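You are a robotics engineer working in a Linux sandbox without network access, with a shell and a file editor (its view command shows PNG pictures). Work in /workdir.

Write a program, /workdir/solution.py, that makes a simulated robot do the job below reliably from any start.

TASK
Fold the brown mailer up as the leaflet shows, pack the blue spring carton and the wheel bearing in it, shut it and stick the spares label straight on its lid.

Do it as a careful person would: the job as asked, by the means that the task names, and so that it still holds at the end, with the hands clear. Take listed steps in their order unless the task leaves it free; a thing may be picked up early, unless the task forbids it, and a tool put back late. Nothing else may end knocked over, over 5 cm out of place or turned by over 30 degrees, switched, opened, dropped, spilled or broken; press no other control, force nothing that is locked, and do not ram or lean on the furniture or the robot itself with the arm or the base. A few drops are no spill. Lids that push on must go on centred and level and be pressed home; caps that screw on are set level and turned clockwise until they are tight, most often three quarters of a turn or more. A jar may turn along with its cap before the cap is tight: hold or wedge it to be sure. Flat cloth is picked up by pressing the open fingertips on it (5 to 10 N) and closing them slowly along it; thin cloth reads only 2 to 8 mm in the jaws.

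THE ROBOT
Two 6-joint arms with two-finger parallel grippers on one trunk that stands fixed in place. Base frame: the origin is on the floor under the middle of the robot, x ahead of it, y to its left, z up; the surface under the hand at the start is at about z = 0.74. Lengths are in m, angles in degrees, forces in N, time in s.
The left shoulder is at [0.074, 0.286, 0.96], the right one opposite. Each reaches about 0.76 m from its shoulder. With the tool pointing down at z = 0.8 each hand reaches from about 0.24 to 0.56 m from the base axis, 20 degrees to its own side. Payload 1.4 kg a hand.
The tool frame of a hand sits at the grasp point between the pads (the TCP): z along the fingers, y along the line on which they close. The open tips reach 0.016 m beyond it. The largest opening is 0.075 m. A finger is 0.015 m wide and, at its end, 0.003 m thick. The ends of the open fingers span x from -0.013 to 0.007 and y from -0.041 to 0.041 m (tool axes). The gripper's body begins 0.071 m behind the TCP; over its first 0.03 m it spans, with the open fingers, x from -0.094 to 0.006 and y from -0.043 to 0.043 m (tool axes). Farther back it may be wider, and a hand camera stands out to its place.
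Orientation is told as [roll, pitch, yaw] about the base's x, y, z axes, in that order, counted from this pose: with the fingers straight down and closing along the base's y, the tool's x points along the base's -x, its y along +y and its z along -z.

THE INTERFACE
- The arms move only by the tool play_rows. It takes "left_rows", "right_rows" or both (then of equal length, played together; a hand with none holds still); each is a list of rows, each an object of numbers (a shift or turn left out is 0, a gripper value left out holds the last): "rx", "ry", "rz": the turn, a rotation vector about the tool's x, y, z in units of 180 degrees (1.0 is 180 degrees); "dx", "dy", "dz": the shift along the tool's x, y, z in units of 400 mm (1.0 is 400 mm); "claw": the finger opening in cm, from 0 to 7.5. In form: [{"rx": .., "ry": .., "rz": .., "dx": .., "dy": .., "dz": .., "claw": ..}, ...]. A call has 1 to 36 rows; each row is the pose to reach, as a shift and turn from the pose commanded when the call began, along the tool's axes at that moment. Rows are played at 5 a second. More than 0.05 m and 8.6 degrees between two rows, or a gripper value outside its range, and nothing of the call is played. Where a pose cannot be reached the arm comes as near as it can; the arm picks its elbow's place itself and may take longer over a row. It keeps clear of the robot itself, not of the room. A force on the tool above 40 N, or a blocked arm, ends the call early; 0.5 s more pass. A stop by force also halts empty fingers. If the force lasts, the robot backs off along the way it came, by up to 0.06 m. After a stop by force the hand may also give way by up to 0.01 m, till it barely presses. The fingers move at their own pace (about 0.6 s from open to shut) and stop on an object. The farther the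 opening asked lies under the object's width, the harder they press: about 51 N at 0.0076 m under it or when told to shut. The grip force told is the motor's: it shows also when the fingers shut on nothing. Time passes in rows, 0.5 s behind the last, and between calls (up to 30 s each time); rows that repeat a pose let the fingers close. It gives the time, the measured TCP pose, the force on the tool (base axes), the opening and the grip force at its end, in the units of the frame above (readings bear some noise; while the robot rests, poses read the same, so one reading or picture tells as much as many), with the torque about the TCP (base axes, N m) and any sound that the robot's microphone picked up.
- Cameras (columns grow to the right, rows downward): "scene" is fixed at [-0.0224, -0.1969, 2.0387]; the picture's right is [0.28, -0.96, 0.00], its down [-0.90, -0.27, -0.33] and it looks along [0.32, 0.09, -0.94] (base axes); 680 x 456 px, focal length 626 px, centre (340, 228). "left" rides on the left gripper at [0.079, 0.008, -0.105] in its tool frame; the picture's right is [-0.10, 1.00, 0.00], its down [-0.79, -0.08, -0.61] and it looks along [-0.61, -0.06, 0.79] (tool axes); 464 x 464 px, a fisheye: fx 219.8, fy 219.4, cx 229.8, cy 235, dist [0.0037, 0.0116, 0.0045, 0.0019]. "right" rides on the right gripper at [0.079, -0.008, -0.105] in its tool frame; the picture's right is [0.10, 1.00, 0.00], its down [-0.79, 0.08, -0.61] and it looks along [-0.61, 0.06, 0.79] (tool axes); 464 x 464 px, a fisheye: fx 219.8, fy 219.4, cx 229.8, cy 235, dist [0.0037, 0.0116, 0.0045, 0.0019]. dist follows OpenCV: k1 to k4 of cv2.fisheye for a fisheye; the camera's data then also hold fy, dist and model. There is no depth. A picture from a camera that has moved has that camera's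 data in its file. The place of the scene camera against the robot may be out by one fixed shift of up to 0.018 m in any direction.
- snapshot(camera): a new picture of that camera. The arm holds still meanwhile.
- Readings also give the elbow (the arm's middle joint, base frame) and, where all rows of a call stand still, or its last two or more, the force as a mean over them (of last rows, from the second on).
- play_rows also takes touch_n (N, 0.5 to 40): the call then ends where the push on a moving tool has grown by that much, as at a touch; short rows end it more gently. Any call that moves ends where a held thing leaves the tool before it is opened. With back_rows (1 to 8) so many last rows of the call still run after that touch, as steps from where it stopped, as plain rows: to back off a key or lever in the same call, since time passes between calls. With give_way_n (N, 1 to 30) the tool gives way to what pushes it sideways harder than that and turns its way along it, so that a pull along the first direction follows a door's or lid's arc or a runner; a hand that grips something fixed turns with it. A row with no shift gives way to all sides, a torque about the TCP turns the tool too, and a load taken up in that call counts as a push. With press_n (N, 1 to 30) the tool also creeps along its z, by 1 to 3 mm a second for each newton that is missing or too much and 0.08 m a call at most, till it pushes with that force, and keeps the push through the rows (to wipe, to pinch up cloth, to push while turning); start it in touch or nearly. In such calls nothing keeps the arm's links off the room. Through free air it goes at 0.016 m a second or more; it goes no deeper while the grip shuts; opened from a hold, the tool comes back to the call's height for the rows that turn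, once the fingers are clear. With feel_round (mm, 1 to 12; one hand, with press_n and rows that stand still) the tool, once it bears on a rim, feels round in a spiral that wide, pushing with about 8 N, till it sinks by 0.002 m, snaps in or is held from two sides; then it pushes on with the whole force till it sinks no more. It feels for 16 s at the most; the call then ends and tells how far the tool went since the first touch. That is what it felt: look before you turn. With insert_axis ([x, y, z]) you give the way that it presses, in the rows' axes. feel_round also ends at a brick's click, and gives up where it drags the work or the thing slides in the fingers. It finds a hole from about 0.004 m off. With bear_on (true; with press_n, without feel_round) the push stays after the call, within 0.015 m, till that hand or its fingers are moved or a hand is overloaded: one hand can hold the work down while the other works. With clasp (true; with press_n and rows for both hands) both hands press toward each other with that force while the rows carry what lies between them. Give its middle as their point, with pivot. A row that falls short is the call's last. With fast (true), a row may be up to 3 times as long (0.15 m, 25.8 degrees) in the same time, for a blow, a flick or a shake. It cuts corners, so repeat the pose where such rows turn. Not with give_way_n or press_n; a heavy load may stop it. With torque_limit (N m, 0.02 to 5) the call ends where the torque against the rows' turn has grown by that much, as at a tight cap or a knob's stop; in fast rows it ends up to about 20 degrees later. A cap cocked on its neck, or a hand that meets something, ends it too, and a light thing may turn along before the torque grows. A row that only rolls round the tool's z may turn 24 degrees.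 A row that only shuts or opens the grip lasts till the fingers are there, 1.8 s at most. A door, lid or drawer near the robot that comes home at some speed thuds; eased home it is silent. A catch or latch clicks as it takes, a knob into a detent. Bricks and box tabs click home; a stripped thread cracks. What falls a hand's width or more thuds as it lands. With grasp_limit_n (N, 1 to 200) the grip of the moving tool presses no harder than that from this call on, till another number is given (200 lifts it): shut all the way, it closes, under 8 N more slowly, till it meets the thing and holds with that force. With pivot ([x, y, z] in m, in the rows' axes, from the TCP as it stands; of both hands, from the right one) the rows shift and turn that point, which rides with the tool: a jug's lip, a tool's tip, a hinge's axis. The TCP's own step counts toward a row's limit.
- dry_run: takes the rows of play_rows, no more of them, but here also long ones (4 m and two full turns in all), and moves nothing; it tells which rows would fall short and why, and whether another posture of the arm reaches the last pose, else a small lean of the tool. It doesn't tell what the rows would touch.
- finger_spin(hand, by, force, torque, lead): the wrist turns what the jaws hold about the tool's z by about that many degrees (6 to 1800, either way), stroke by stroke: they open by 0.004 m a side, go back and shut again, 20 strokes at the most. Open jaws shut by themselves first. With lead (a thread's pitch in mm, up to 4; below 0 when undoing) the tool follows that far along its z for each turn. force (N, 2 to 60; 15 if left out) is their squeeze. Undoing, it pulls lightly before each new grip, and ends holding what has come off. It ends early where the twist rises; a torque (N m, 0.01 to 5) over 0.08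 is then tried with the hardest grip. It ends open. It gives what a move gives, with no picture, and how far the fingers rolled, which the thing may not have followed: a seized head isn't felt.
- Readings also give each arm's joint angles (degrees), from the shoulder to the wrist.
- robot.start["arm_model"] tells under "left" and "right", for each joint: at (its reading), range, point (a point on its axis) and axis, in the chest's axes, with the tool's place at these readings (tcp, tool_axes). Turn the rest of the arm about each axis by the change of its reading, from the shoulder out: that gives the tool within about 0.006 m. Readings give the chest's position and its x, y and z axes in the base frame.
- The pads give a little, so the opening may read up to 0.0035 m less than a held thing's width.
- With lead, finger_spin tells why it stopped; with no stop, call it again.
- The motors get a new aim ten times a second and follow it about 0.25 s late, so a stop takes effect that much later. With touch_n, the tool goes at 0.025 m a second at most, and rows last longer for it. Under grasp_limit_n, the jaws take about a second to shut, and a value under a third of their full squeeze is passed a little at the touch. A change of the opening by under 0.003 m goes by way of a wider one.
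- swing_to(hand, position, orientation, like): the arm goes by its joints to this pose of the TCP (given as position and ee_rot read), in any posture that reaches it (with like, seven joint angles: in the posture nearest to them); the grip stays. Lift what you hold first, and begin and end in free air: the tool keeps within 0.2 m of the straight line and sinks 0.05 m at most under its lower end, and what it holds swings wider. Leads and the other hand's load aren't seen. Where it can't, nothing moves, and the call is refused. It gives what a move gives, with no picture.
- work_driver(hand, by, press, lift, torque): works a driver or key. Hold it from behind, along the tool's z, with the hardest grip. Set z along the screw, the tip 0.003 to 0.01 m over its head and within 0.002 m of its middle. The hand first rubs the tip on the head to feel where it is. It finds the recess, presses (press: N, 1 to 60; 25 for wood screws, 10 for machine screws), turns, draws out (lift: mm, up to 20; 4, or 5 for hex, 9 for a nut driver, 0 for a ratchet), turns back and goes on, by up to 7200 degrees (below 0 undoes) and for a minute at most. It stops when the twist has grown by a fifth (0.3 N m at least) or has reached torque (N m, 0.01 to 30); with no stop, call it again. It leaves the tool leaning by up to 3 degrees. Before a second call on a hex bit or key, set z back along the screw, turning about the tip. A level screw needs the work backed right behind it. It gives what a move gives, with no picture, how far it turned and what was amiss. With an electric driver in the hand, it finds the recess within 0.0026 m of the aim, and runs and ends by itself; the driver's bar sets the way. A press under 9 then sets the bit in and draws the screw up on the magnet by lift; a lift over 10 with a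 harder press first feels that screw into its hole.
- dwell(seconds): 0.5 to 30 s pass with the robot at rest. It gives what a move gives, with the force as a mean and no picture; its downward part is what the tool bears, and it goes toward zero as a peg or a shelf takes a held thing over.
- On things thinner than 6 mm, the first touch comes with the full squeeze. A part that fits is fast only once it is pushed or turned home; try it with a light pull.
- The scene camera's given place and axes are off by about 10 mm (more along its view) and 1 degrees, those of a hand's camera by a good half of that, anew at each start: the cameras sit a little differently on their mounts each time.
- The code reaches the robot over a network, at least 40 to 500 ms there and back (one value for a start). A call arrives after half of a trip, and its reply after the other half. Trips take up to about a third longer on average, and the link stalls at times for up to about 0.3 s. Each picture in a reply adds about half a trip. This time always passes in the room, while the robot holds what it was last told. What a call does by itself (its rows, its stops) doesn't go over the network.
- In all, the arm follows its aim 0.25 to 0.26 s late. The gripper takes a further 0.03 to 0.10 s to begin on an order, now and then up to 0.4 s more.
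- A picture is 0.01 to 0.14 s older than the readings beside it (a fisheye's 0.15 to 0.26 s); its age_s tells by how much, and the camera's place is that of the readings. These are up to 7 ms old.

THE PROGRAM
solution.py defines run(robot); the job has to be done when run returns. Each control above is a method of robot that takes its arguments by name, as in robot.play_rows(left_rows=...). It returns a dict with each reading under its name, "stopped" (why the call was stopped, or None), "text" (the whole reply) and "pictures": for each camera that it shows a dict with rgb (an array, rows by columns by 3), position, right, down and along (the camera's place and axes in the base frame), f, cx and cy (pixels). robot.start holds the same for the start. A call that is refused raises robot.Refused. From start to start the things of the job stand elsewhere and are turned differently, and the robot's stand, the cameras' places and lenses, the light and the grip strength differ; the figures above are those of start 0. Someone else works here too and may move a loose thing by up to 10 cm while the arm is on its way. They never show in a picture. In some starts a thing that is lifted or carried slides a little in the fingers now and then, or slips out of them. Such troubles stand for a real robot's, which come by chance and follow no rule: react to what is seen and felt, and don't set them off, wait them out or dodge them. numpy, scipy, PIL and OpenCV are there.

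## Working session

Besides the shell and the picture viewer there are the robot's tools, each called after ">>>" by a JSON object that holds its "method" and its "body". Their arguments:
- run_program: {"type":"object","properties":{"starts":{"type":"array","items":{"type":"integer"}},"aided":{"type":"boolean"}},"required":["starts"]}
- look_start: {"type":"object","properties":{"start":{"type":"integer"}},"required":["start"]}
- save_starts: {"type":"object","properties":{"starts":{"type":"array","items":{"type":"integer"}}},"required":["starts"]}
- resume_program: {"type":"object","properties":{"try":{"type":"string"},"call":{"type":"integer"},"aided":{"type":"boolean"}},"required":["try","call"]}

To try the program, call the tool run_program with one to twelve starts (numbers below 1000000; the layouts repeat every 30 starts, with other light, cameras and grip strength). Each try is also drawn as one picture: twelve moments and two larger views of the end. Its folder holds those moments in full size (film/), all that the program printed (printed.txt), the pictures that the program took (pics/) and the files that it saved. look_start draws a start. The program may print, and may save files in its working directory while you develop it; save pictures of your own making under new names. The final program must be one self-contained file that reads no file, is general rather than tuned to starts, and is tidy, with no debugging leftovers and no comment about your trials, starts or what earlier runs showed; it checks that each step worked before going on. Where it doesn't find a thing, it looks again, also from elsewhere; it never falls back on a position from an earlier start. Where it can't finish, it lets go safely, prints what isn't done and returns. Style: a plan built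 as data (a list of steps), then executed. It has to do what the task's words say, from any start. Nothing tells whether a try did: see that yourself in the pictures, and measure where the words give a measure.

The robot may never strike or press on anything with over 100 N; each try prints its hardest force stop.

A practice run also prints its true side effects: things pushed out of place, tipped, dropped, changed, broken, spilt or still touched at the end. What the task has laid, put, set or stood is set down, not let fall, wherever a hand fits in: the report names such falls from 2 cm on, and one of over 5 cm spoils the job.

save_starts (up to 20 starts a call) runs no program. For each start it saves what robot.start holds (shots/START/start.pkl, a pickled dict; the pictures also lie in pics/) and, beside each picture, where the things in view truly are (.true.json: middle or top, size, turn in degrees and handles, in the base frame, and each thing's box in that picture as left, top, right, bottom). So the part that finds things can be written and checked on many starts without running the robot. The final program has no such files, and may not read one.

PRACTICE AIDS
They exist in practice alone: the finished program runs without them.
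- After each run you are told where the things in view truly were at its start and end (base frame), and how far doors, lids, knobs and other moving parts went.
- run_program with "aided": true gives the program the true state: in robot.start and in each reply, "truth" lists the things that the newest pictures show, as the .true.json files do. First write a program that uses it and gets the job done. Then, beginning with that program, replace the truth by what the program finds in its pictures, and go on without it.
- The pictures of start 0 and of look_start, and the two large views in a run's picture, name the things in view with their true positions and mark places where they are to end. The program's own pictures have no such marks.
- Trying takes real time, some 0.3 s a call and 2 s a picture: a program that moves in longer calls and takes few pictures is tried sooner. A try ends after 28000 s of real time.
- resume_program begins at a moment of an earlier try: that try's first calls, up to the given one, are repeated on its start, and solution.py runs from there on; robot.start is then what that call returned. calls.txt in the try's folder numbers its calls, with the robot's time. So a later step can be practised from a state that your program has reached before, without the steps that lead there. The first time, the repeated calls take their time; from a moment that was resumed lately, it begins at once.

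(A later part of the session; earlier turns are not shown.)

```bash
cd /workdir && cat src/mailer.py src/world.py src/sight.py src/clear.py
```

```text
# -------------------------------------------------------------- the mailer

CARD = 0.003


def both_halves(half):
    return half + [(-x, y) for x, y in half[::-1]]


def die_line():
    """Each panel of the blank: parent, a point on its crease, the way it runs, outline (mm).

    The mailer's own frame: x to its right, y toward its lid, z up from under its floor.
    """
    panels = {
        "floor": (None, (0, 0), (0, 1), both_halves([(93.3, -56.5), (93.3, 56.5)])),
        "front wall": ("floor", (0, -56.5), (0, -1), both_halves(
            [(3, -106.5), (8, -110.5), (10, -115.5), (90, -115.5), (90, -56.5)])),
        "back wall": ("floor", (0, 56.5), (0, 1), both_halves([(90, 56.5), (90, 115.7)])),
        "lid": ("back wall", (0, 115.7), (0, 1), both_halves([(82, 115.7), (82, 225)])),
        "tuck flap": ("lid", (0, 225), (0, 1), both_halves([(77, 225), (77, 260), (72, 273), (60, 279)])),
    }
    ear = [(90, 60), (139, 61), (142, 64), (142, 99), (118, 111.5), (90, 113)]
    inner = [(159.2, 53.4), (217, 52), (217, 41), (221.5, 40), (221.5, 20), (217, 19)]
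    sides = {
        "front ear": ("front wall", (90, -85), [(x, -y) for x, y in ear]),
        "back ear": ("back wall", (90, 85), ear),
        "outer wall": ("floor", (93.3, 0), [(93.3, -58), (152.4, -58), (152.4, 58), (93.3, 58)]),
        "wall top": ("outer wall", (152.4, 0), [(152.4, -53.5), (159.2, -53.4), (159.2, 53.4), (152.4, 53.5)]),
        "inner wall": ("wall top", (159.2, 0), inner + [(x, -y) for x, y in inner[::-1]]),
        "lid wing": ("lid", (82, 170), [(82, 118), (100, 126), (118, 143), (132, 168), (132, 203), (82, 219)]),
    }
    for side, sign in (("left", -1), ("right", 1)):
        for name, (parent, (x, y), outline) in sides.items():
            parent = f"{side} {parent}" if parent in sides else parent
            panels[f"{side} {name}"] = (parent, (sign * x, y), (sign, 0), [(sign * a, b) for a, b in outline])
    return panels


class Blank:
    """The mailer as panels on creases, with points along the panels' edges."""

    def __init__(self):
        panels = die_line()
        self.names = list(panels)
        self.index = {name: k for k, name in enumerate(self.names)}
        self.parents = [self.index.get(p[0]) for p in panels.values()]
        self.pivots = np.array([(*p[1], 1.5) for p in panels.values()]) / 1000
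        self.runs = np.array([(*p[2], 0.0) for p in panels.values()])
        self.axes = np.cross(self.runs, UP)
        self.outlines = [np.array(p[3], float) / 1000 for p in panels.values()]
        self.moved_by = np.eye(len(panels), dtype=bool)
        for k, parent in enumerate(self.parents):
            if parent is not None:
                self.moved_by[k] |= self.moved_by[parent]
        self.chart = np.full((1201, 1201), -1, np.int32)
        for k, outline in enumerate(self.outlines):
            cv2.fillPoly(self.chart, [np.round(outline * 2000 + 600).astype(np.int32)], k)
        hulls = [ConvexHull(outline).equations for outline in self.outlines]
        self.hulls = np.array([np.resize(hull, (max(map(len, hulls)), 3)) for hull in hulls])
        edges = [(k, *e) for k, outline in enumerate(self.outlines) for e in self.along(outline)]
        self.owner = np.array([e[0] for e in edges])
        self.points = np.array([e[1] for e in edges])
        self.normals = np.array([e[2] for e in edges])
        self.neighbour = self.panel_at(self.points + 0.0008 * self.normals)

    @staticmethod
    def along(outline, step=0.005):
        after = np.roll(outline, -1, 0)
        sense = np.sign((outline[:, 0] * after[:, 1] - outline[:, 1] * after[:, 0]).sum())
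        for a, b in zip(outline, after):
            count = int(np.linalg.norm(b - a) / step)
            way = unit(b - a)
            for k in range(count if count > 1 else 0):
                yield (*(a + (b - a) * (k + 0.5) / count), 0.0), (sense * way[1], -sense * way[0], 0.0)

    def panel_at(self, flat):
        cell = np.clip(np.round(flat[..., :2] * 2000 + 600), 0, 1200).astype(int)
        return self.chart[cell[..., 1], cell[..., 0]]

    def frames(self, pose, folds):
        """For each panel, the frame that takes its place in the flat blank to where it is."""
        out = [pose]
        for k in range(1, len(self.names)):
            out.append(out[self.parents[k]] @ about(self.axes[k], self.pivots[k], folds[k]))
        return np.array(out)

    def rim(self, frames):
        owners = frames[self.owner]
        return np.einsum("nij,nj->ni", owners[:, :3, :3], self.points) + owners[:, :3, 3]

    def distances(self, frames, points):
        """For each panel, how far the points are from it."""
        local = (points - frames[:, None, :3, 3]) @ frames[:, :3, :3]
        beside = (local[..., :2] @ self.hulls[..., :2].transpose(0, 2, 1) + self.hulls[:, None, :, 2]).max(-1)
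        return np.hypot(np.maximum(beside, 0), np.maximum(np.abs(local[..., 2] - CARD / 2) - CARD / 2, 0))

    def hits(self, frames, eye, rays):
        """The first panel that each ray meets (-1 for none), and how far off."""
        first, depth = np.full(len(rays), -1), np.full(len(rays), np.inf)
        for k, panel in enumerate(frames):
            origin, ways = carry(inverse(panel), eye), rays @ panel[:3, :3]
            for level in (0.0, CARD / 2, CARD):
                t = (level - origin[2]) / (ways[:, 2] + 1e-12)
                met = (t > 0) & (t < depth) & (self.panel_at(origin + ways * t[:, None]) == k)
                first[met], depth[met] = k, t[met]
        return first, depth


BLANK = Blank()


# --------------------------------------------------- what is known, and how well

STIFFNESS = np.array([80.0, 80.0, 80.0, 10.0, 10.0, 10.0])
OFFSET, SAG, BASE, MOUNT, DRIFT = slice(0, 6), slice(6, 12), slice(12, 18), slice(18, 24), slice(24, 30)
ARM_SPREAD = np.r_[[2.0] * 6, 0.01, 0.05, 0.1, 0.3, 0.4, 0.01, [0.002] * 3, [0.004] * 3,
                   [0.004] * 3, [0.008] * 3, [0.0008] * 3, [0.004] * 3]
ARM_SAG = np.array([0.0, 0.0, 0.0, 0.4, 0.0, 0.0])
PART = {"left": np.arange(0, 30), "right": np.arange(30, 60), "scene": np.arange(60, 66),
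        "box": np.arange(66, 72), "folds": np.arange(72, 72 + len(BLANK.names))}


def twist(before, after):
    """The small motion from one frame to another, as shift and turn about the origin."""
    spin = after[:3, :3] @ before[:3, :3].T - np.eye(3)
    w = np.array([spin[2, 1] - spin[1, 2], spin[0, 2] - spin[2, 0], spin[1, 0] - spin[0, 1]]) / 2
    return np.r_[after[:3, 3] - before[:3, 3] - np.cross(w, before[:3, 3]), w]


class World:
    """One Kalman filter over the arms' errors, the cameras' places and the mailer's shape."""

    def __init__(self, start):
        self.chains = {s: Chain(start, s) for s in SIDES}
        self.mounts = {s: inverse(tool_reading(start, s)) @ View(start["pictures"][s]).pose for s in SIDES}
        self.last_seen = {s: self.chains[s].at.copy() for s in SIDES}
        spread = np.r_[ARM_SPREAD, ARM_SPREAD, [0.012] * 3, [0.02] * 3, [1e-4] * 6, [0.1] * len(BLANK.names)]
        self.x = np.zeros(len(spread))
        self.cov = np.diag(spread ** 2)
        for side in SIDES:
            self.x[PART[side][SAG]] = ARM_SAG

    def box(self, x=None):
        v = (self.x if x is None else x)[PART["box"]]
        return frame(turn(UP, v[5]) @ turn((0, 1, 0), v[4]) @ turn((1, 0, 0), v[3]), v[:3] + TABLE * UP)

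    def panels(self, x=None):
        return BLANK.frames(self.box(x), (self.x if x is None else x)[PART["folds"]])

    def supposing(self, box, folds):
        angles = [folds.get(name, angle) for name, angle in zip(BLANK.names, self.x[PART["folds"]])]
        return BLANK.frames(self.box() if box is None else box, angles)

    def fold(self, name):
        return self.x[PART["folds"][BLANK.index[name]]]

    def forget(self, entries, values, spreads):
        self.x[entries] = values
        self.cov[entries, :] = self.cov[:, entries] = 0.0
        self.cov[entries, entries] = np.square(spreads)

    def put_box(self, x, y, yaw, shift=0.005, spin=2.0):
        self.forget(PART["box"], (x, y, 0, 0, 0, yaw), (shift, shift, 0.0007, 0.3, 0.3, spin))

    def loosen_box(self, shift, spin):
        """Allow for the mailer having slid by about so much."""
        entries = PART["box"][[0, 1, 5]]
        self.cov[entries, entries] += np.square((shift, shift, spin))

    def put_fold(self, name, angle, spread):
        self.forget(PART["folds"][[BLANK.index[name]]], angle, spread)

    def joint_error(self, side, q, v):
        return v[OFFSET] + v[SAG] * self.chains[side].weight_torque(q)

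    def nearness(self, side, q):
        return 0.9 * np.exp(-np.square(q - self.last_seen[side]).sum() / (2 * 25.0 ** 2))

    def true_tool(self, side, q, x=None, fresh=False):
        """Where the tool truly is at these joint readings."""
        v = (self.x if x is None else x)[PART[side]]
        drift = v[DRIFT] * (1.0 if fresh else self.nearness(side, q))
        return nudge(v[BASE]) @ self.chains[side].forward(q + self.joint_error(side, q, v)) @ nudge(drift)

    def readings_for(self, side, goal):
        """Joint readings at which the tool truly is at the goal."""
        chain, v = self.chains[side], self.x[PART[side]]
        goal = inverse(nudge(v[BASE])) @ goal
        q = chain.solve(goal) - v[OFFSET]
        exact = chain.solve(goal @ inverse(nudge(v[DRIFT] * self.nearness(side, q))))
        return exact - self.joint_error(side, exact - self.joint_error(side, q, v), v)

    def mount(self, side, x):
        v = x[PART[side]][MOUNT]
        return frame(None, v[:3]) @ self.mounts[side] @ nudge(np.r_[0, 0, 0, v[3:]])

    def camera(self, shot, x=None):
        x = self.x if x is None else x
        if shot.camera == "scene":
            return shot.given @ nudge(x[PART["scene"]])
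        return self.true_tool(shot.camera, shot.joints, x, True) @ self.mount(shot.camera, x)

    def arrive(self, shot):
        """Let the part of an arm's error that belongs to one posture fade with the way since."""
        if shot.camera in SIDES:
            keep, entries = self.nearness(shot.camera, shot.joints), PART[shot.camera][DRIFT]
            self.x[entries] *= keep
            self.cov[entries, :] *= keep
            self.cov[:, entries] *= keep
            self.cov[entries, entries] += (1 - keep ** 2) * ARM_SPREAD[DRIFT] ** 2
            self.last_seen[shot.camera] = shot.joints

    def twists(self, shot, x):
        """For each panel, how it moves against the camera with each entry of the state."""
        out = np.zeros((len(BLANK.names), 6, len(x)))
        camera, box, panels = self.camera(shot, x), self.box(x), self.panels(x)
        for k in np.r_[PART[shot.camera], PART["box"]]:
            y = x.copy()
            y[k] += 1e-5
            moved = twist(box, self.box(y)) if k in PART["box"] else -twist(camera, self.camera(shot, y))
            out[:, :, k] = moved / 1e-5
        for k in range(1, len(panels)):
            axis = panels[k][:3, :3] @ BLANK.axes[k] * np.radians(1)
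            out[BLANK.moved_by[:, k], :, PART["folds"][k]] = np.r_[
                np.cross(carry(panels[k], BLANK.pivots[k]), axis), axis]
        return out

    def posterior(self, jac, weights):
        return np.linalg.solve(np.eye(len(self.x)) + self.cov @ (jac.T * weights) @ jac, self.cov)

    def absorb(self, x, cov):
        self.x, self.cov = x, (cov + cov.T) / 2

    def see_fingertips(self, shot):
        """Fix a hand camera's place on its mount from the open fingertips in its picture."""
        side = shot.camera
        found, quality, corners = find_tips(shot, self.mount(side, self.x), side)
        if quality < 0.1:
            return False

        def expected(x):
            return shot.pixels(carry(inverse(self.mount(side, x)), corners)).ravel()

        x = self.x.copy()
        for _ in range(3):
            jac = np.zeros((4, len(x)))
            for k in PART[side][MOUNT]:
                jac[:, k] = (expected(x + 1e-5 * np.eye(len(x))[k]) - expected(x)) / 1e-5
            weights = np.full(4, 0.3 ** -2)
            cov = self.posterior(jac, weights)
            x = self.x + cov @ (jac.T * weights) @ (found.ravel() - expected(x) + jac @ (x - self.x))
        self.absorb(x, cov)
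        return True


# ------------------------------------------------- following the mailer's edges

class Shot(View):
    """A picture, with what the edge search needs of it."""

    def __init__(self, data, camera, world):
        super().__init__(data)
        self.camera, self.given = camera, self.pose
        if camera in SIDES:
            self.joints = world.chains[camera].solve(self.given @ inverse(world.mounts[camera]))
        smooth = cv2.GaussianBlur(self.rgb.astype("f4"), (0, 0), 0.7)
        self.light, self.blue = smooth.mean(-1), smooth[..., 2].copy()
        self.warmth = np.log((smooth[..., 0] + 6) / (smooth[..., 2] + 6))

    def inside(self, pixels, margin=6):
        height, width = self.light.shape
        ok = (pixels > margin).all(-1) & (pixels < np.array([width, height]) - margin).all(-1)
        return ok & (np.linalg.norm(pixels - self.centre, axis=-1) < 228 if self.dist is not None else True)


class Edges:
    """The edges of the mailer that a picture should show, for one guess of the state."""

    def __init__(self, world, shot, x):
        panels, camera = world.panels(x), world.camera(shot, x)
        eye, owners = camera[:3, 3], panels[BLANK.owner]
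        axes = owners[:, :3, :3]
        local_eye = np.einsum("nji,nj->ni", axes, eye - owners[:, :3, 3])
        cut_seen = ((local_eye - BLANK.points) * BLANK.normals).sum(1) > 0
        level = np.where((local_eye[:, 2] > CARD / 2) != cut_seen, CARD, 0.0)
        points = np.einsum("nij,nj->ni", axes, BLANK.points + level[:, None] * UP) + owners[:, :3, 3]
        ways = np.einsum("nij,nj->ni", axes, np.cross(UP, BLANK.normals))
        into = np.einsum("nij,nj->ni", axes, -0.002 * BLANK.normals + (CARD / 2 - level[:, None]) * UP)
        to_camera = inverse(camera)
        pixels = shot.pixels(carry(to_camera, points))
        slopes = np.stack([(shot.pixels(carry(to_camera, points + 1e-5 * e)) - pixels) / 1e-5 for e in np.eye(3)], -1)
        along = np.einsum("nij,nj->ni", slopes, ways)
        across = np.c_[along[:, 1], -along[:, 0]] / (np.linalg.norm(along, axis=1, keepdims=True) + 1e-9)
        across *= -np.sign((across * np.einsum("nij,nj->ni", slopes, into)).sum(1))[:, None]

        def behind(offset):
            return BLANK.hits(panels, eye, shot.rays(pixels + offset * across) @ camera[:3, :3].T)

        distance = np.linalg.norm(points - eye, axis=1)
        (own, own_depth), (near, near_depth), (far, _) = behind(-1.2), behind(1.5), behind(5.0)
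        keep = shot.inside(pixels) & (carry(to_camera, points)[:, 2] > 0) & (np.linalg.norm(along, axis=1) > 120)
        keep &= (own == BLANK.owner) & (near != BLANK.owner) & (near_depth > distance - 0.002)
        keep &= (near < 0) & (far < 0)
        self.index, self.owner = np.flatnonzero(keep), BLANK.owner[keep]
        self.pixels, self.across, self.open = pixels[keep], across[keep], near[keep] < 0
        pull = np.einsum("ni,nij->nj", across, slopes)[keep]
        self.wrench = np.c_[pull, np.cross(points[keep], pull)]

    def jacobian(self, twists):
        return np.einsum("ni,nij->nj", self.wrench, twists[self.owner])

    def search(self, shot, reach):
        """How far across each edge the picture has it (pixels), and whether it was found."""
        ticks = np.arange(-np.ceil(reach.max()) - 3, np.ceil(reach.max()) + 3.01, 0.5)
        at = self.pixels[:, None] + self.across[:, None] * ticks[:, None]
        blue, warmth, light = sample(shot.blue, at), sample(shot.warmth, at), sample(shot.light, at)
        step = blue[:, 8:-4] - blue[:, 4:-8]
        ticks = ticks[6:-6]
        score = step * (warmth[:, :-12] - warmth[:, 12:] > 0.15) * (light[:, 12:] > light[:, :-12])
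        score *= (light[:, :-12] > 0.2 * light[:, 12:]) * (np.abs(ticks) <= reach[:, None])
        best = np.clip((score * np.exp(-0.5 * (ticks / reach[:, None]) ** 2)).argmax(1), 1, len(ticks) - 2)
        rows = np.arange(len(best))
        before, peak, after = (step[rows, best + k] for k in (-1, 0, 1))
        found = (score[rows, best] > 10) & (peak >= np.maximum(before, after) - 1)
        return ticks[best] + 0.5 * np.clip(0.5 * (before - after) / (before - 2 * peak + after - 1e-6), -1, 1), found


def follow_edges(world, shot, x=None):
    """Fit the state to a picture; gives the state, its covariance, the edges and which of them fit."""
    x = world.x.copy() if x is None else x.copy()
    twists, limit = world.twists(shot, x), 30.0
    for _ in range(7):
        edges = Edges(world, shot, x)
        if len(edges.owner) < 8:
            return world.x, world.cov, edges, np.zeros(len(edges.owner), bool)
        jac = edges.jacobian(twists)
        doubt = np.sqrt(np.maximum(np.einsum("ni,ni->n", jac @ world.cov, jac), 0))
        reach = np.clip(2.5 * doubt + 2, 2.5, limit)
        offsets, found = edges.search(shot, reach)
        target, change = offsets + jac @ (x - world.x), x - world.x
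        for scale in (1.0, 0.5, 0.25, 0.15, 0.15):
            weights = found / (1 + ((target - jac @ change) / np.maximum(0.7, scale * reach)) ** 2) / 1.5 ** 2
            cov = world.posterior(jac, weights)
            change = cov @ (jac.T * weights) @ target
        x, limit = world.x + change, max(3.0, min(limit, reach.max()) * 0.6)
    edges.miss = target - jac @ change
    return x, cov, edges, found & (np.abs(edges.miss) < 1.2)


# ------------------------------------------------------------ room for the arms

def hand_balls():
    """Balls that fill a shut hand (x, y, z, radius), and the finger that each rides on (or 0)."""
    balls = []
    for finger in (-1, 1):
        for z in (14, 6, -4, -16, -30, -44, -57):
            radius = 1.5 + 0.125 * (16 - z)
            for x in np.linspace(6 - radius, radius - 2 - 0.77 * (16 - z), 2 if z > -10 else 3):
                balls.append((x, finger * radius, z, radius, finger))
        balls.append((-84, finger * 10, -64, 10, finger))
    balls += [(x, y, -80, 12, 0) for x in (-82, -56, -31, -6) for y in (-45, -15, 15, 45)]
    balls += [(-44, 0, -115, 31, 0), (-44, 0, -142, 31, 0), (-44, 0, -168, 38, 0)]
    balls += [(15, 0, -130, 8, 0), (40, 0, -123, 8, 0), (62, 0, -117, 8, 0), (86, 0, -112, 22, 0)]
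    balls = np.array(balls, float)
    return balls[:, :3] / 1000, balls[:, 3] / 1000, balls[:, 4]


HAND_CENTRES, HAND_RADII, HAND_FINGER = hand_balls()
ARM_RADII = np.array([0.036, 0.036, 0.042, 0.036, 0.036, 0.042, 0.048, 0.055])
IS_FINGER = np.r_[HAND_FINGER != 0, np.zeros(len(ARM_RADII), bool)]


def arm_balls(chain, q, tool, gap):
    """Centres and radii of the balls that fill a hand and its forearm."""
    links = chain.links(q)
    elbow, knuckle = carry(links[2], chain.points[2]), carry(links[3], chain.points[3])
    wrist = carry(tool, chain.wrist)
    outward = np.cross(links[3][:3, :3] @ chain.axes[3] * chain.senses[3], wrist - knuckle) / chain.lengths[2]
    arm = [wrist - 0.05 * outward, (wrist + knuckle) / 2 - 0.04 * outward, *np.linspace(knuckle, elbow, 6)]
    hand = carry(tool, HAND_CENTRES + np.outer(HAND_FINGER, (0, gap / 2, 0)))
    return np.vstack([hand, arm]), np.r_[HAND_RADII, ARM_RADII]


class Block:
    """A box-shaped thing in the room."""

    def __init__(self, name, pose, size):
        self.name, self.pose, self.size = name, pose, np.asarray(size, float)

    def distance(self, points):
        out = np.abs((points - self.pose[:3, 3]) @ self.pose[:3, :3]) - self.size / 2
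        return np.linalg.norm(np.maximum(out, 0), axis=-1) + np.minimum(out.max(-1), 0)


def trunk_distance(points):
    return np.minimum(BEAM.distance(points), points[:, 0] - 0.09)


BEAM = Block("beam", frame(None, (0.0, 0.0, 0.565)), (0.316, 1.6, 0.6))
```

```bash
cd /workdir && cat src/rig.py src/spots.py
```

```text
# ---------------------------------------------------------- moving the hands

class Spot:
    """Where a hand is to be, what it pushes with there, how far it is open, and how the mailer then is."""

    def __init__(self, pose, point=(0, 0, TIP), force=(0, 0, 0), claw=None, box=None, folds=None, touch=()):
        self.pose, self.point, self.force = pose, np.asarray(point, float), np.asarray(force, float)
        self.claw, self.box, self.folds, self.touch = claw, box, folds or {}, touch


def other(side):
    return SIDES[1 - SIDES.index(side)]


class Rig:
    """The two arms and the cameras, commanded in true places."""

    def __init__(self, robot):
        self.robot, self.reply = robot, robot.start
        self.world = World(robot.start)
        self.aim = {s: self.joints(s) for s in SIDES}
        self.things = {}

    def joints(self, side):
        return self.world.chains[side].solve(tool_reading(self.reply, side))

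    def tool(self, side):
        return self.world.true_tool(side, self.joints(side))

    def gap(self, side):
        return self.reply[side + "_finger_gap"]

    def command(self, side, spot, q=None):
        """Joint aims that put the hand on the spot, leaning into the spot's force."""
        q = self.world.readings_for(side, spot.pose) if q is None else q
        wrench = np.r_[spot.force, np.cross(spot.pose[:3, :3] @ spot.point, spot.force)]
        return q + np.degrees(self.world.chains[side].jacobian(q)[1].T @ wrench / STIFFNESS)

    def balls(self, side, q=None, gap=None):
        q = self.joints(side) if q is None else q
        return arm_balls(self.world.chains[side], q, self.world.true_tool(side, q), self.gap(side) if gap is None else gap)

    def room(self, balls, mate, panels, touch=None):
        """The least distance from an arm to anything else, and to what.

        At work (touch names the panels that the fingers may meet) the table and the fingers need less of it.
        """
        centres, radii = balls
        card, table = BLANK.distances(panels, centres) - radii, centres[:, 2] - radii - TABLE
        if touch is not None:
            lying = panels[:, 2, 2] > 0.995
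            card += 0.012 * (lying[:, None] | IS_FINGER)
            card[np.outer(lying | [name in touch for name in BLANK.names], IS_FINGER)] = 1.0
            table = table[~IS_FINGER] + 0.012
        gaps = dict(zip(BLANK.names, card.min(1)), table=table.min(), trunk=(trunk_distance(centres) - radii)[:-4].min())
        gaps.update({b.name: (b.distance(centres) - radii).min() for b in self.things.values()})
        if mate is not None:
            gaps["other arm"] = (cdist(centres, mate[0]) - radii[:, None] - mate[1]).min() - 0.022
        return min((gap, name) for name, gap in gaps.items())

    def reach(self, side, spot):
        """How well the joints allow a spot, a degree counting as 2 mm, and what limits it."""
        chain, q = self.world.chains[side], self.world.readings_for(side, spot.pose)
        aim = self.command(side, spot, q) if spot.force.any() else q
        slack = np.minimum(chain.slack(q), chain.slack(aim)) - (0, 0, 12, 0, 10, 0)
        return (slack.min() * 0.002, f"joint {slack.argmin() + 1}"), q, aim

    def margin(self, side, spots, mate=None, least=-1.0):
        """How well a hand can work at these spots (m of room), and what limits it; gives up below least."""
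        worst, gap, chain, postures = (1.0, ""), 0.03, self.world.chains[side], []
        for spot in spots:
            limit, q, aim = self.reach(side, spot)
            worst = min(worst, limit)
            postures.append((q, aim))
            if worst[0] < least:
                return worst
        for spot, (q, aim) in zip(spots, postures):
            gap = gap if spot.claw is None else spot.claw
            panels = self.world.supposing(spot.box, spot.folds)
            worst = min(worst, self.room(self.balls(side, q, gap), mate, panels, spot.touch))
            if spot.force.any():
                centres, radii = self.balls(side, aim, gap)
                worst = min(worst, ((trunk_distance(centres) - radii)[:-4].min(), "trunk"),
                            ((0.115 - apart(chain.forward(q), chain.forward(aim))[0]) / 2, "softness"))
            if worst[0] < least:
                break
        return worst

    def rows(self, side, aims, step, swing, by_joints=False):
        """Rows through joint aims (each with its opening), at most step (m) and swing (degrees) apart."""
        chain, q, out = self.world.chains[side], self.aim[side], []
        for goal, claw in aims:
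            goal = np.clip(goal, chain.limits[:, 0] + 1, chain.limits[:, 1] - 1)
            pose, end = chain.forward(q), chain.forward(goal)
            count = max(1, int(np.ceil(max(np.divide(apart(pose, end), (step, swing))))))
            while True:
                shares = np.arange(1, count + 1) / count
                poses = [chain.forward(q + s * (goal - q)) if by_joints else blend(pose, end, s) for s in shares]
                if all(d < min(0.049, 1.2 * step) and a < 8.4 for d, a in map(apart, [pose] + poses, poses)):
                    break
                count += 1
            out += [(p, claw) for p in poses]
            q = goal
        return out

    def play(self, paths, rest=1, **options):
        """Play rows for one hand or both; tells whether all of them were reached."""
        count = max(map(len, paths.values())) + rest
        paths = {s: rows + rows[-1:] * (count - len(rows)) for s, rows in paths.items()}
        for first in range(0, count, 36):
            call = {}
            for side, rows in paths.items():
                call[side + "_rows"] = []
                for pose, claw in rows[first:first + 36]:
                    change = inverse(self.world.chains[side].forward(self.aim[side])) @ pose
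                    values = (*change[:3, 3] / 0.4, *rotvec(change[:3, :3]) / np.pi)
                    row = dict(zip(("dx", "dy", "dz", "rx", "ry", "rz"), map(float, values)))
                    call[side + "_rows"].append(row if claw is None else {**row, "claw": float(claw) * 100})
            self.reply = self.robot.play_rows(**call, **options)
            whole = True
            for side, rows in paths.items():
                short = self.reply["stopped"] or any(k.startswith(side + " hand out of reach") for k in self.reply)
                self.aim[side] = self.joints(side) if short else self.world.chains[side].solve(rows[first:first + 36][-1][0])
                whole = whole and not short
            if not whole:
                return False
        return True

    def path(self, side, spots, step=0.03, swing=7.0):
        return self.rows(side, [(self.command(side, s), s.claw) for s in spots], step, swing)

    def move(self, side, spots, step=0.03, swing=7.0, rest=1, **options):
        return self.play({side: self.path(side, spots, step, swing)}, rest, **options)

    def route(self, side, goal, gap):
        """Joint postures that lead a hand through free air to the goal, or None."""
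        chain, start = self.world.chains[side], self.joints(side)
        mate, panels = self.balls(other(side)), self.world.panels()

        def room(q):
            return self.room(self.balls(side, q, gap), mate, panels)[0]

        ends = [(chain.forward(q), room(q)) for q in (start, goal)]

        def free(a, b):
            for share in np.linspace(0, 1, int(np.abs(b - a).max() / 3) + 2)[1:]:
                q = a + share * (b - a)
                need = min(0.03, *(r - 0.002 + 0.25 * apart(pose, chain.forward(q))[0] for pose, r in ends))
                if room(q) < need:
                    return False
            return True

        def lifted(q, lift, draw):
            pose = chain.forward(q)
            q = chain.solve(frame(None, lift * UP - draw * pose[:3, 2]) @ pose)
            return np.clip(q, chain.limits[:, 0] + 4, chain.limits[:, 1] - 4)

        if free(start, goal):
            return [goal]
        ways = [(lift, draw) for lift in (0.0, 0.04, 0.09, 0.16, 0.24) for draw in (0.0, 0.05, 0.11)]
        outs = [q for q in (lifted(start, *w) for w in ways) if free(start, q)]
        ins = [q for q in (lifted(goal, *w) for w in ways) if free(q, goal)]
        home = chain.solve(parking(side))
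        for via in ([], [lifted((start + home) / 2, 0.1, 0)], [home]):
            for legs in sorted(([a, *via, b] for a in outs for b in ins),
                               key=lambda legs: np.abs(np.diff([start, *legs, goal], axis=0)).sum())[:60]:
                if all(map(free, legs, legs[1:])):
                    return legs + [goal]
        return None

    def travel(self, side, spot, rest=2, **options):
        """Take a hand to a spot through free air."""
        gap = max(self.gap(side), spot.claw or 0)
        legs = self.route(side, self.command(side, spot), gap)
        if legs is None:
            return False
        return self.play({side: self.rows(side, [(q, spot.claw) for q in legs], 0.04, 8.0, True)}, rest, **options)

    def shoot(self, camera):
        shot = Shot(self.robot.snapshot(camera=camera)["pictures"][camera], camera, self.world)
        self.world.arrive(shot)
        return shot


def parking(side):
    sign = 1 if side == "left" else -1
    return frame(attitude(40 * sign, -15, 0), (0.33, 0.5 * sign, 0.96))


# ------------------------------------------------------ where the fingers go

Stance = namedtuple("Stance", "side name flip pitch along lag", defaults=[0.0])
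Stick = namedtuple("Stick", "toward follow lean camera out up")
SIGN = {"left": -1, "right": 1}
LENGTH = {"front wall": 59.0, "tuck flap": 54.0, "left inner wall": 57.8, "right inner wall": 57.8}
SCOOP_LEAN, SCOOP_GAP, DEEP, UPRIGHT = 52.0, 30.0, 30.0, 88.0
LOWEST = 90 - SCOOP_LEAN
SKIN = np.array([(x, finger * (3 + 0.25 * s), 16 - s) for s in range(0, 76, 2) for finger in (-1, 0, 1)
                 for x in np.linspace(6, -2 - 0.77 * s, 5)]) / 1000
ITEMS = {"carton": (0.085, 0.045, 0.019), "bearing": (0.047, 0.047, 0.017)}
LABEL = (0.06, 0.09)


def settled(angle):
    """Where a crease comes to rest after it was bent this far."""
    return 0.565 * (angle - 9)


def raised(pose, millimetres):
    return frame(None, millimetres / 1000 * UP) @ pose


def assuming(spots, folds):
    for spot in spots:
        spot.folds = {**folds, **spot.folds}
    return spots


class Site:
    """Spots at a crease that lies on the table: u outward from it and z up, in mm.

    The stance tells which finger is the outer one, how the hand is pitched and where along the crease it works.
    """

    def __init__(self, box, stance):
        k = BLANK.index[stance.name]
        self.box, self.stance = box, stance
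        across = stance.flip * BLANK.runs[k]
        self.frame = box @ frame(np.c_[np.cross(across, UP), across, UP], BLANK.pivots[k] * (1, 1, 0))

    def spot(self, u, z, lean=0.0, finger=0, gap=0.0, push=(0, 0), claw=None, folds=None, touch=None):
        """The middle of the fingertips, or the outer (1) or inner (-1) one, at u and z."""
        flip, pitch, along = self.stance[2:5]
        axes = turn((1, 0, 0), -flip * lean) @ attitude(pitch=pitch)
        point = np.array([0.004, flip * finger * gap / 2000, TIP])
        pose = self.frame @ frame(axes, np.array([along, flip * u, z]) / 1000 - axes @ point)
        return Spot(pose, point, self.frame[:3, :3] @ (0, flip * push[0], push[1]),
                    None if claw is None else claw / 1000, self.box, folds, touch or (self.stance.name,))

    def on(self, angle, radius=DEEP, press=0.0, claw=None, folds=None):
        """The fingers along the flap as it stands at this angle."""
        cos, sin = cos_sin(angle)
        return self.spot(radius * cos, 1.5 + radius * sin, 90 - angle, push=(0, -press), claw=claw,
                         folds={self.stance.name: angle} if folds is None else folds)

    def prising(self, height, roll, gap, press=0.0, claw=None):
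        return self.spot(LENGTH[self.stance.name] - 68, 3 + height, -roll, -1, gap, (0, -press), claw)

    def scooping(self, inside, height, push=0.0):
        return self.spot(LENGTH[self.stance.name] - inside, height, SCOOP_LEAN, 1, SCOOP_GAP, (-push, 0), SCOOP_GAP)

    def pick_up_path(self):
        return [self.prising(0, -3.5, 74, 21, 74), self.prising(0, 17, 60, 20, 60), self.scooping(-14, 4),
                self.scooping(14, 4), self.on(70, 45, 4, 3)]

    def bend_path(self, first, last):
        return [self.on(first, 72, claw=SCOOP_GAP)] + [self.on(a, press=4, claw=3) for a in steps(first, last, 35)]


def handle(box, stance, wall=UPRIGHT, push=(0, 0), lag=None, lid=0.0, back=0.0, claw=None, flap=None):
    """The tuck flap between the fingers, with the back wall at this angle and the hand lag degrees further round."""
    lag = stance.lag if lag is None else lag
    flap = lag if flap is None else flap
    links = ((59.2, wall), (109.3, wall + lid), (DEEP, wall + lid + flap), (back, wall + lid + lag))
    u, z = sum(length * np.array(cos_sin(angle)) for length, angle in links)
    return Site(box, stance._replace(name="back wall")).spot(
        u, 1.5 + z, 90 - wall - lid - lag, push=push, claw=claw,
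        folds={"back wall": wall, "lid": lid, "tuck flap": flap}, touch=("tuck flap",))


def holding(box, stance, press=0.0, wall=UPRIGHT):
    """A hand that has the mailer by its front wall or by its tuck flap."""
    if stance.name == "front wall":
        return Site(box, stance).on(wall, press=press)
    return handle(box, stance, wall, (0, -press))


def floor_finger(box, yaw, pitch, along, height, press=0.0):
    """The shut fingers over the middle of the floor, pointing down and toward the lid."""
    axes, point = attitude(90 + yaw, pitch), np.array([0.004, 0, TIP])
    pose = box @ frame(axes, np.array([along, -6 - 0.6 * max(height - 16, 0), height]) / 1000 - axes @ point)
    return Spot(pose, point, -press * UP, 0.0, box, None, ("floor",))


def sweeping(world, box, name, stick, angle, off=0.0, push=0.0, folds=None):
    """The shut fingers against the outside of an ear or a wing that stands at this angle."""
    sign, k = SIGN[name.split()[0]], BLANK.index[name]
    toward, camera = stick.toward - stick.follow * max(angle, 0), stick.camera
    if sign < 0:
        toward, camera = 180 - toward, 180 - camera
    cos, sin = cos_sin(toward)
    axes = box[:3, :3] @ turn((-sin, cos, 0), stick.lean) @ attitude(camera + 180)
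    folds = {**(folds or {}), name: angle}
    panel = world.supposing(box, folds)[k]
    pose = frame(axes, carry(panel, (sign * stick.out / 1000, stick.up / 1000, 0)) - axes @ (0.002, 0, TIP))
    skin = carry(inverse(panel) @ pose, SKIN)
    depth = skin[BLANK.panel_at(skin) == k, 2].max(initial=0.0) + off / 1000
    return Spot(frame(None, -depth * panel[:3, 2]) @ pose, force=push * panel[:3, 2], claw=0, box=box, folds=folds,
                touch=(name,))


STICKS = {"front ear": [Stick(-35, 0, 28, -80, 127, -85)],
          "back ear": [Stick(-8, 0.45, 53, -95, 127, 85)],
          "lid wing": [Stick(t, f, lean, camera, 120, 180) for lean in (55, 68, 42) for t, f in ((0, 0.45), (-20, 0.3))
                       for camera in (-95, -60)]}


def tipped(box, side, angle):
    """The mailer stood up on the crease of one side."""
    return box @ about((0, SIGN[side], 0), (SIGN[side] * 0.0933, 0, CARD / 2), angle)


class Roll:
    """The spots of one hand that stands a side wall up and rolls it over the ears."""

    def __init__(self, box, side, pitch=-34):
        self.site = Site(box, Stance(side, f"{side} outer wall", -SIGN[side], pitch, 0))
        self.names = [f"{side} {n}" for n in ("outer wall", "wall top", "inner wall", "front ear", "back ear")]

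    def spot(self, u, z, lean, finger, gap, folds, push=(0, 0), claw=None):
        return self.site.spot(u, z, lean, finger, gap, push, gap if claw is None else claw,
                              dict(zip(self.names, folds)), self.names)

    def under(self, angle, flap, radius=104.0, push=1.2):
        cos, sin = cos_sin(angle)
        return self.spot(radius * cos + 4 * sin, radius * sin - 4 * cos, np.interp(angle, (40, 88), (38, 45)), 0, 0,
                         (max(flap, angle + 5), 0, 0), (-push * sin, push * cos))

    def opening(self):
        return [self.spot(9, 96, 45, 0, 0, (88, 0, 0), (-1.2, 0))] + [
            self.spot(3, 94, 45, -1, gap, (90, 0, 0), (-1.5, 0)) for gap in (12, 24, 36, 48, 60)]

    def over(self):
        return [self.spot(-12, 94, 45, -1, 60, (90, 10, 10), (-3, -1)),
                self.spot(-26, 88, 45, -1, 60, (90, 20, 20), (-3, -2)),
                self.spot(2.5, 35, 45, 1, 60, (90, 35, 35), (-2, -3))]

    def down(self):
        return [self.spot(2.5, z, lean, 1, gap, (90, fold, fold), (-1, -3))
                for lean, gap, z, fold in ((30, 52, 32, 48), (15, 46, 28, 62), (0, 40, 24, 72))]

    def shutting(self):
        return [self.spot(2, 22, 0, 1, gap, (90, 90, 90), (0, -1)) for gap in (34, 28, 22)] + [
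            self.spot(2, 22, 0, 1, 9, (90, 90, 90), claw=0)]

    def leaving(self):
        spots = [self.spot(u, z, lean, 0, 34, (90, 90, 90)) for u, z, lean in ((-3, 22, 0), (0, 68, 6), (45, 100, 20))]
        for spot, forward in zip(spots, (0, 0.018, 0.03)):
            spot.pose = frame(None, -forward * self.site.box[:3, 1]) @ spot.pose
        return spots

    def outline(self):
        return [self.under(10, 20, 145, 0), self.under(45, 20), self.opening()[-1], self.over()[-1], *self.down()[1:]]


def grip_on(name, yaw, pitch):
    axes = attitude(yaw, pitch)
    return frame(axes, (0.0035 - ITEMS[name][2] / 2) * UP - axes @ (0.004, 0, TIP) + axes[:, 0] * (1, 1, 0) * 0.004)


class Tab(Site):
    """Spots at the free end of the label: u outward from that end and z over the label, in mm."""

    def __init__(self, label, stance):
        self.box, self.stance = None, stance
        across = np.array([0.0, -stance.flip, 0.0])
        self.frame = label @ frame(np.c_[np.cross(across, UP), across, UP], (0, -LABEL[1] / 2, 0))
```

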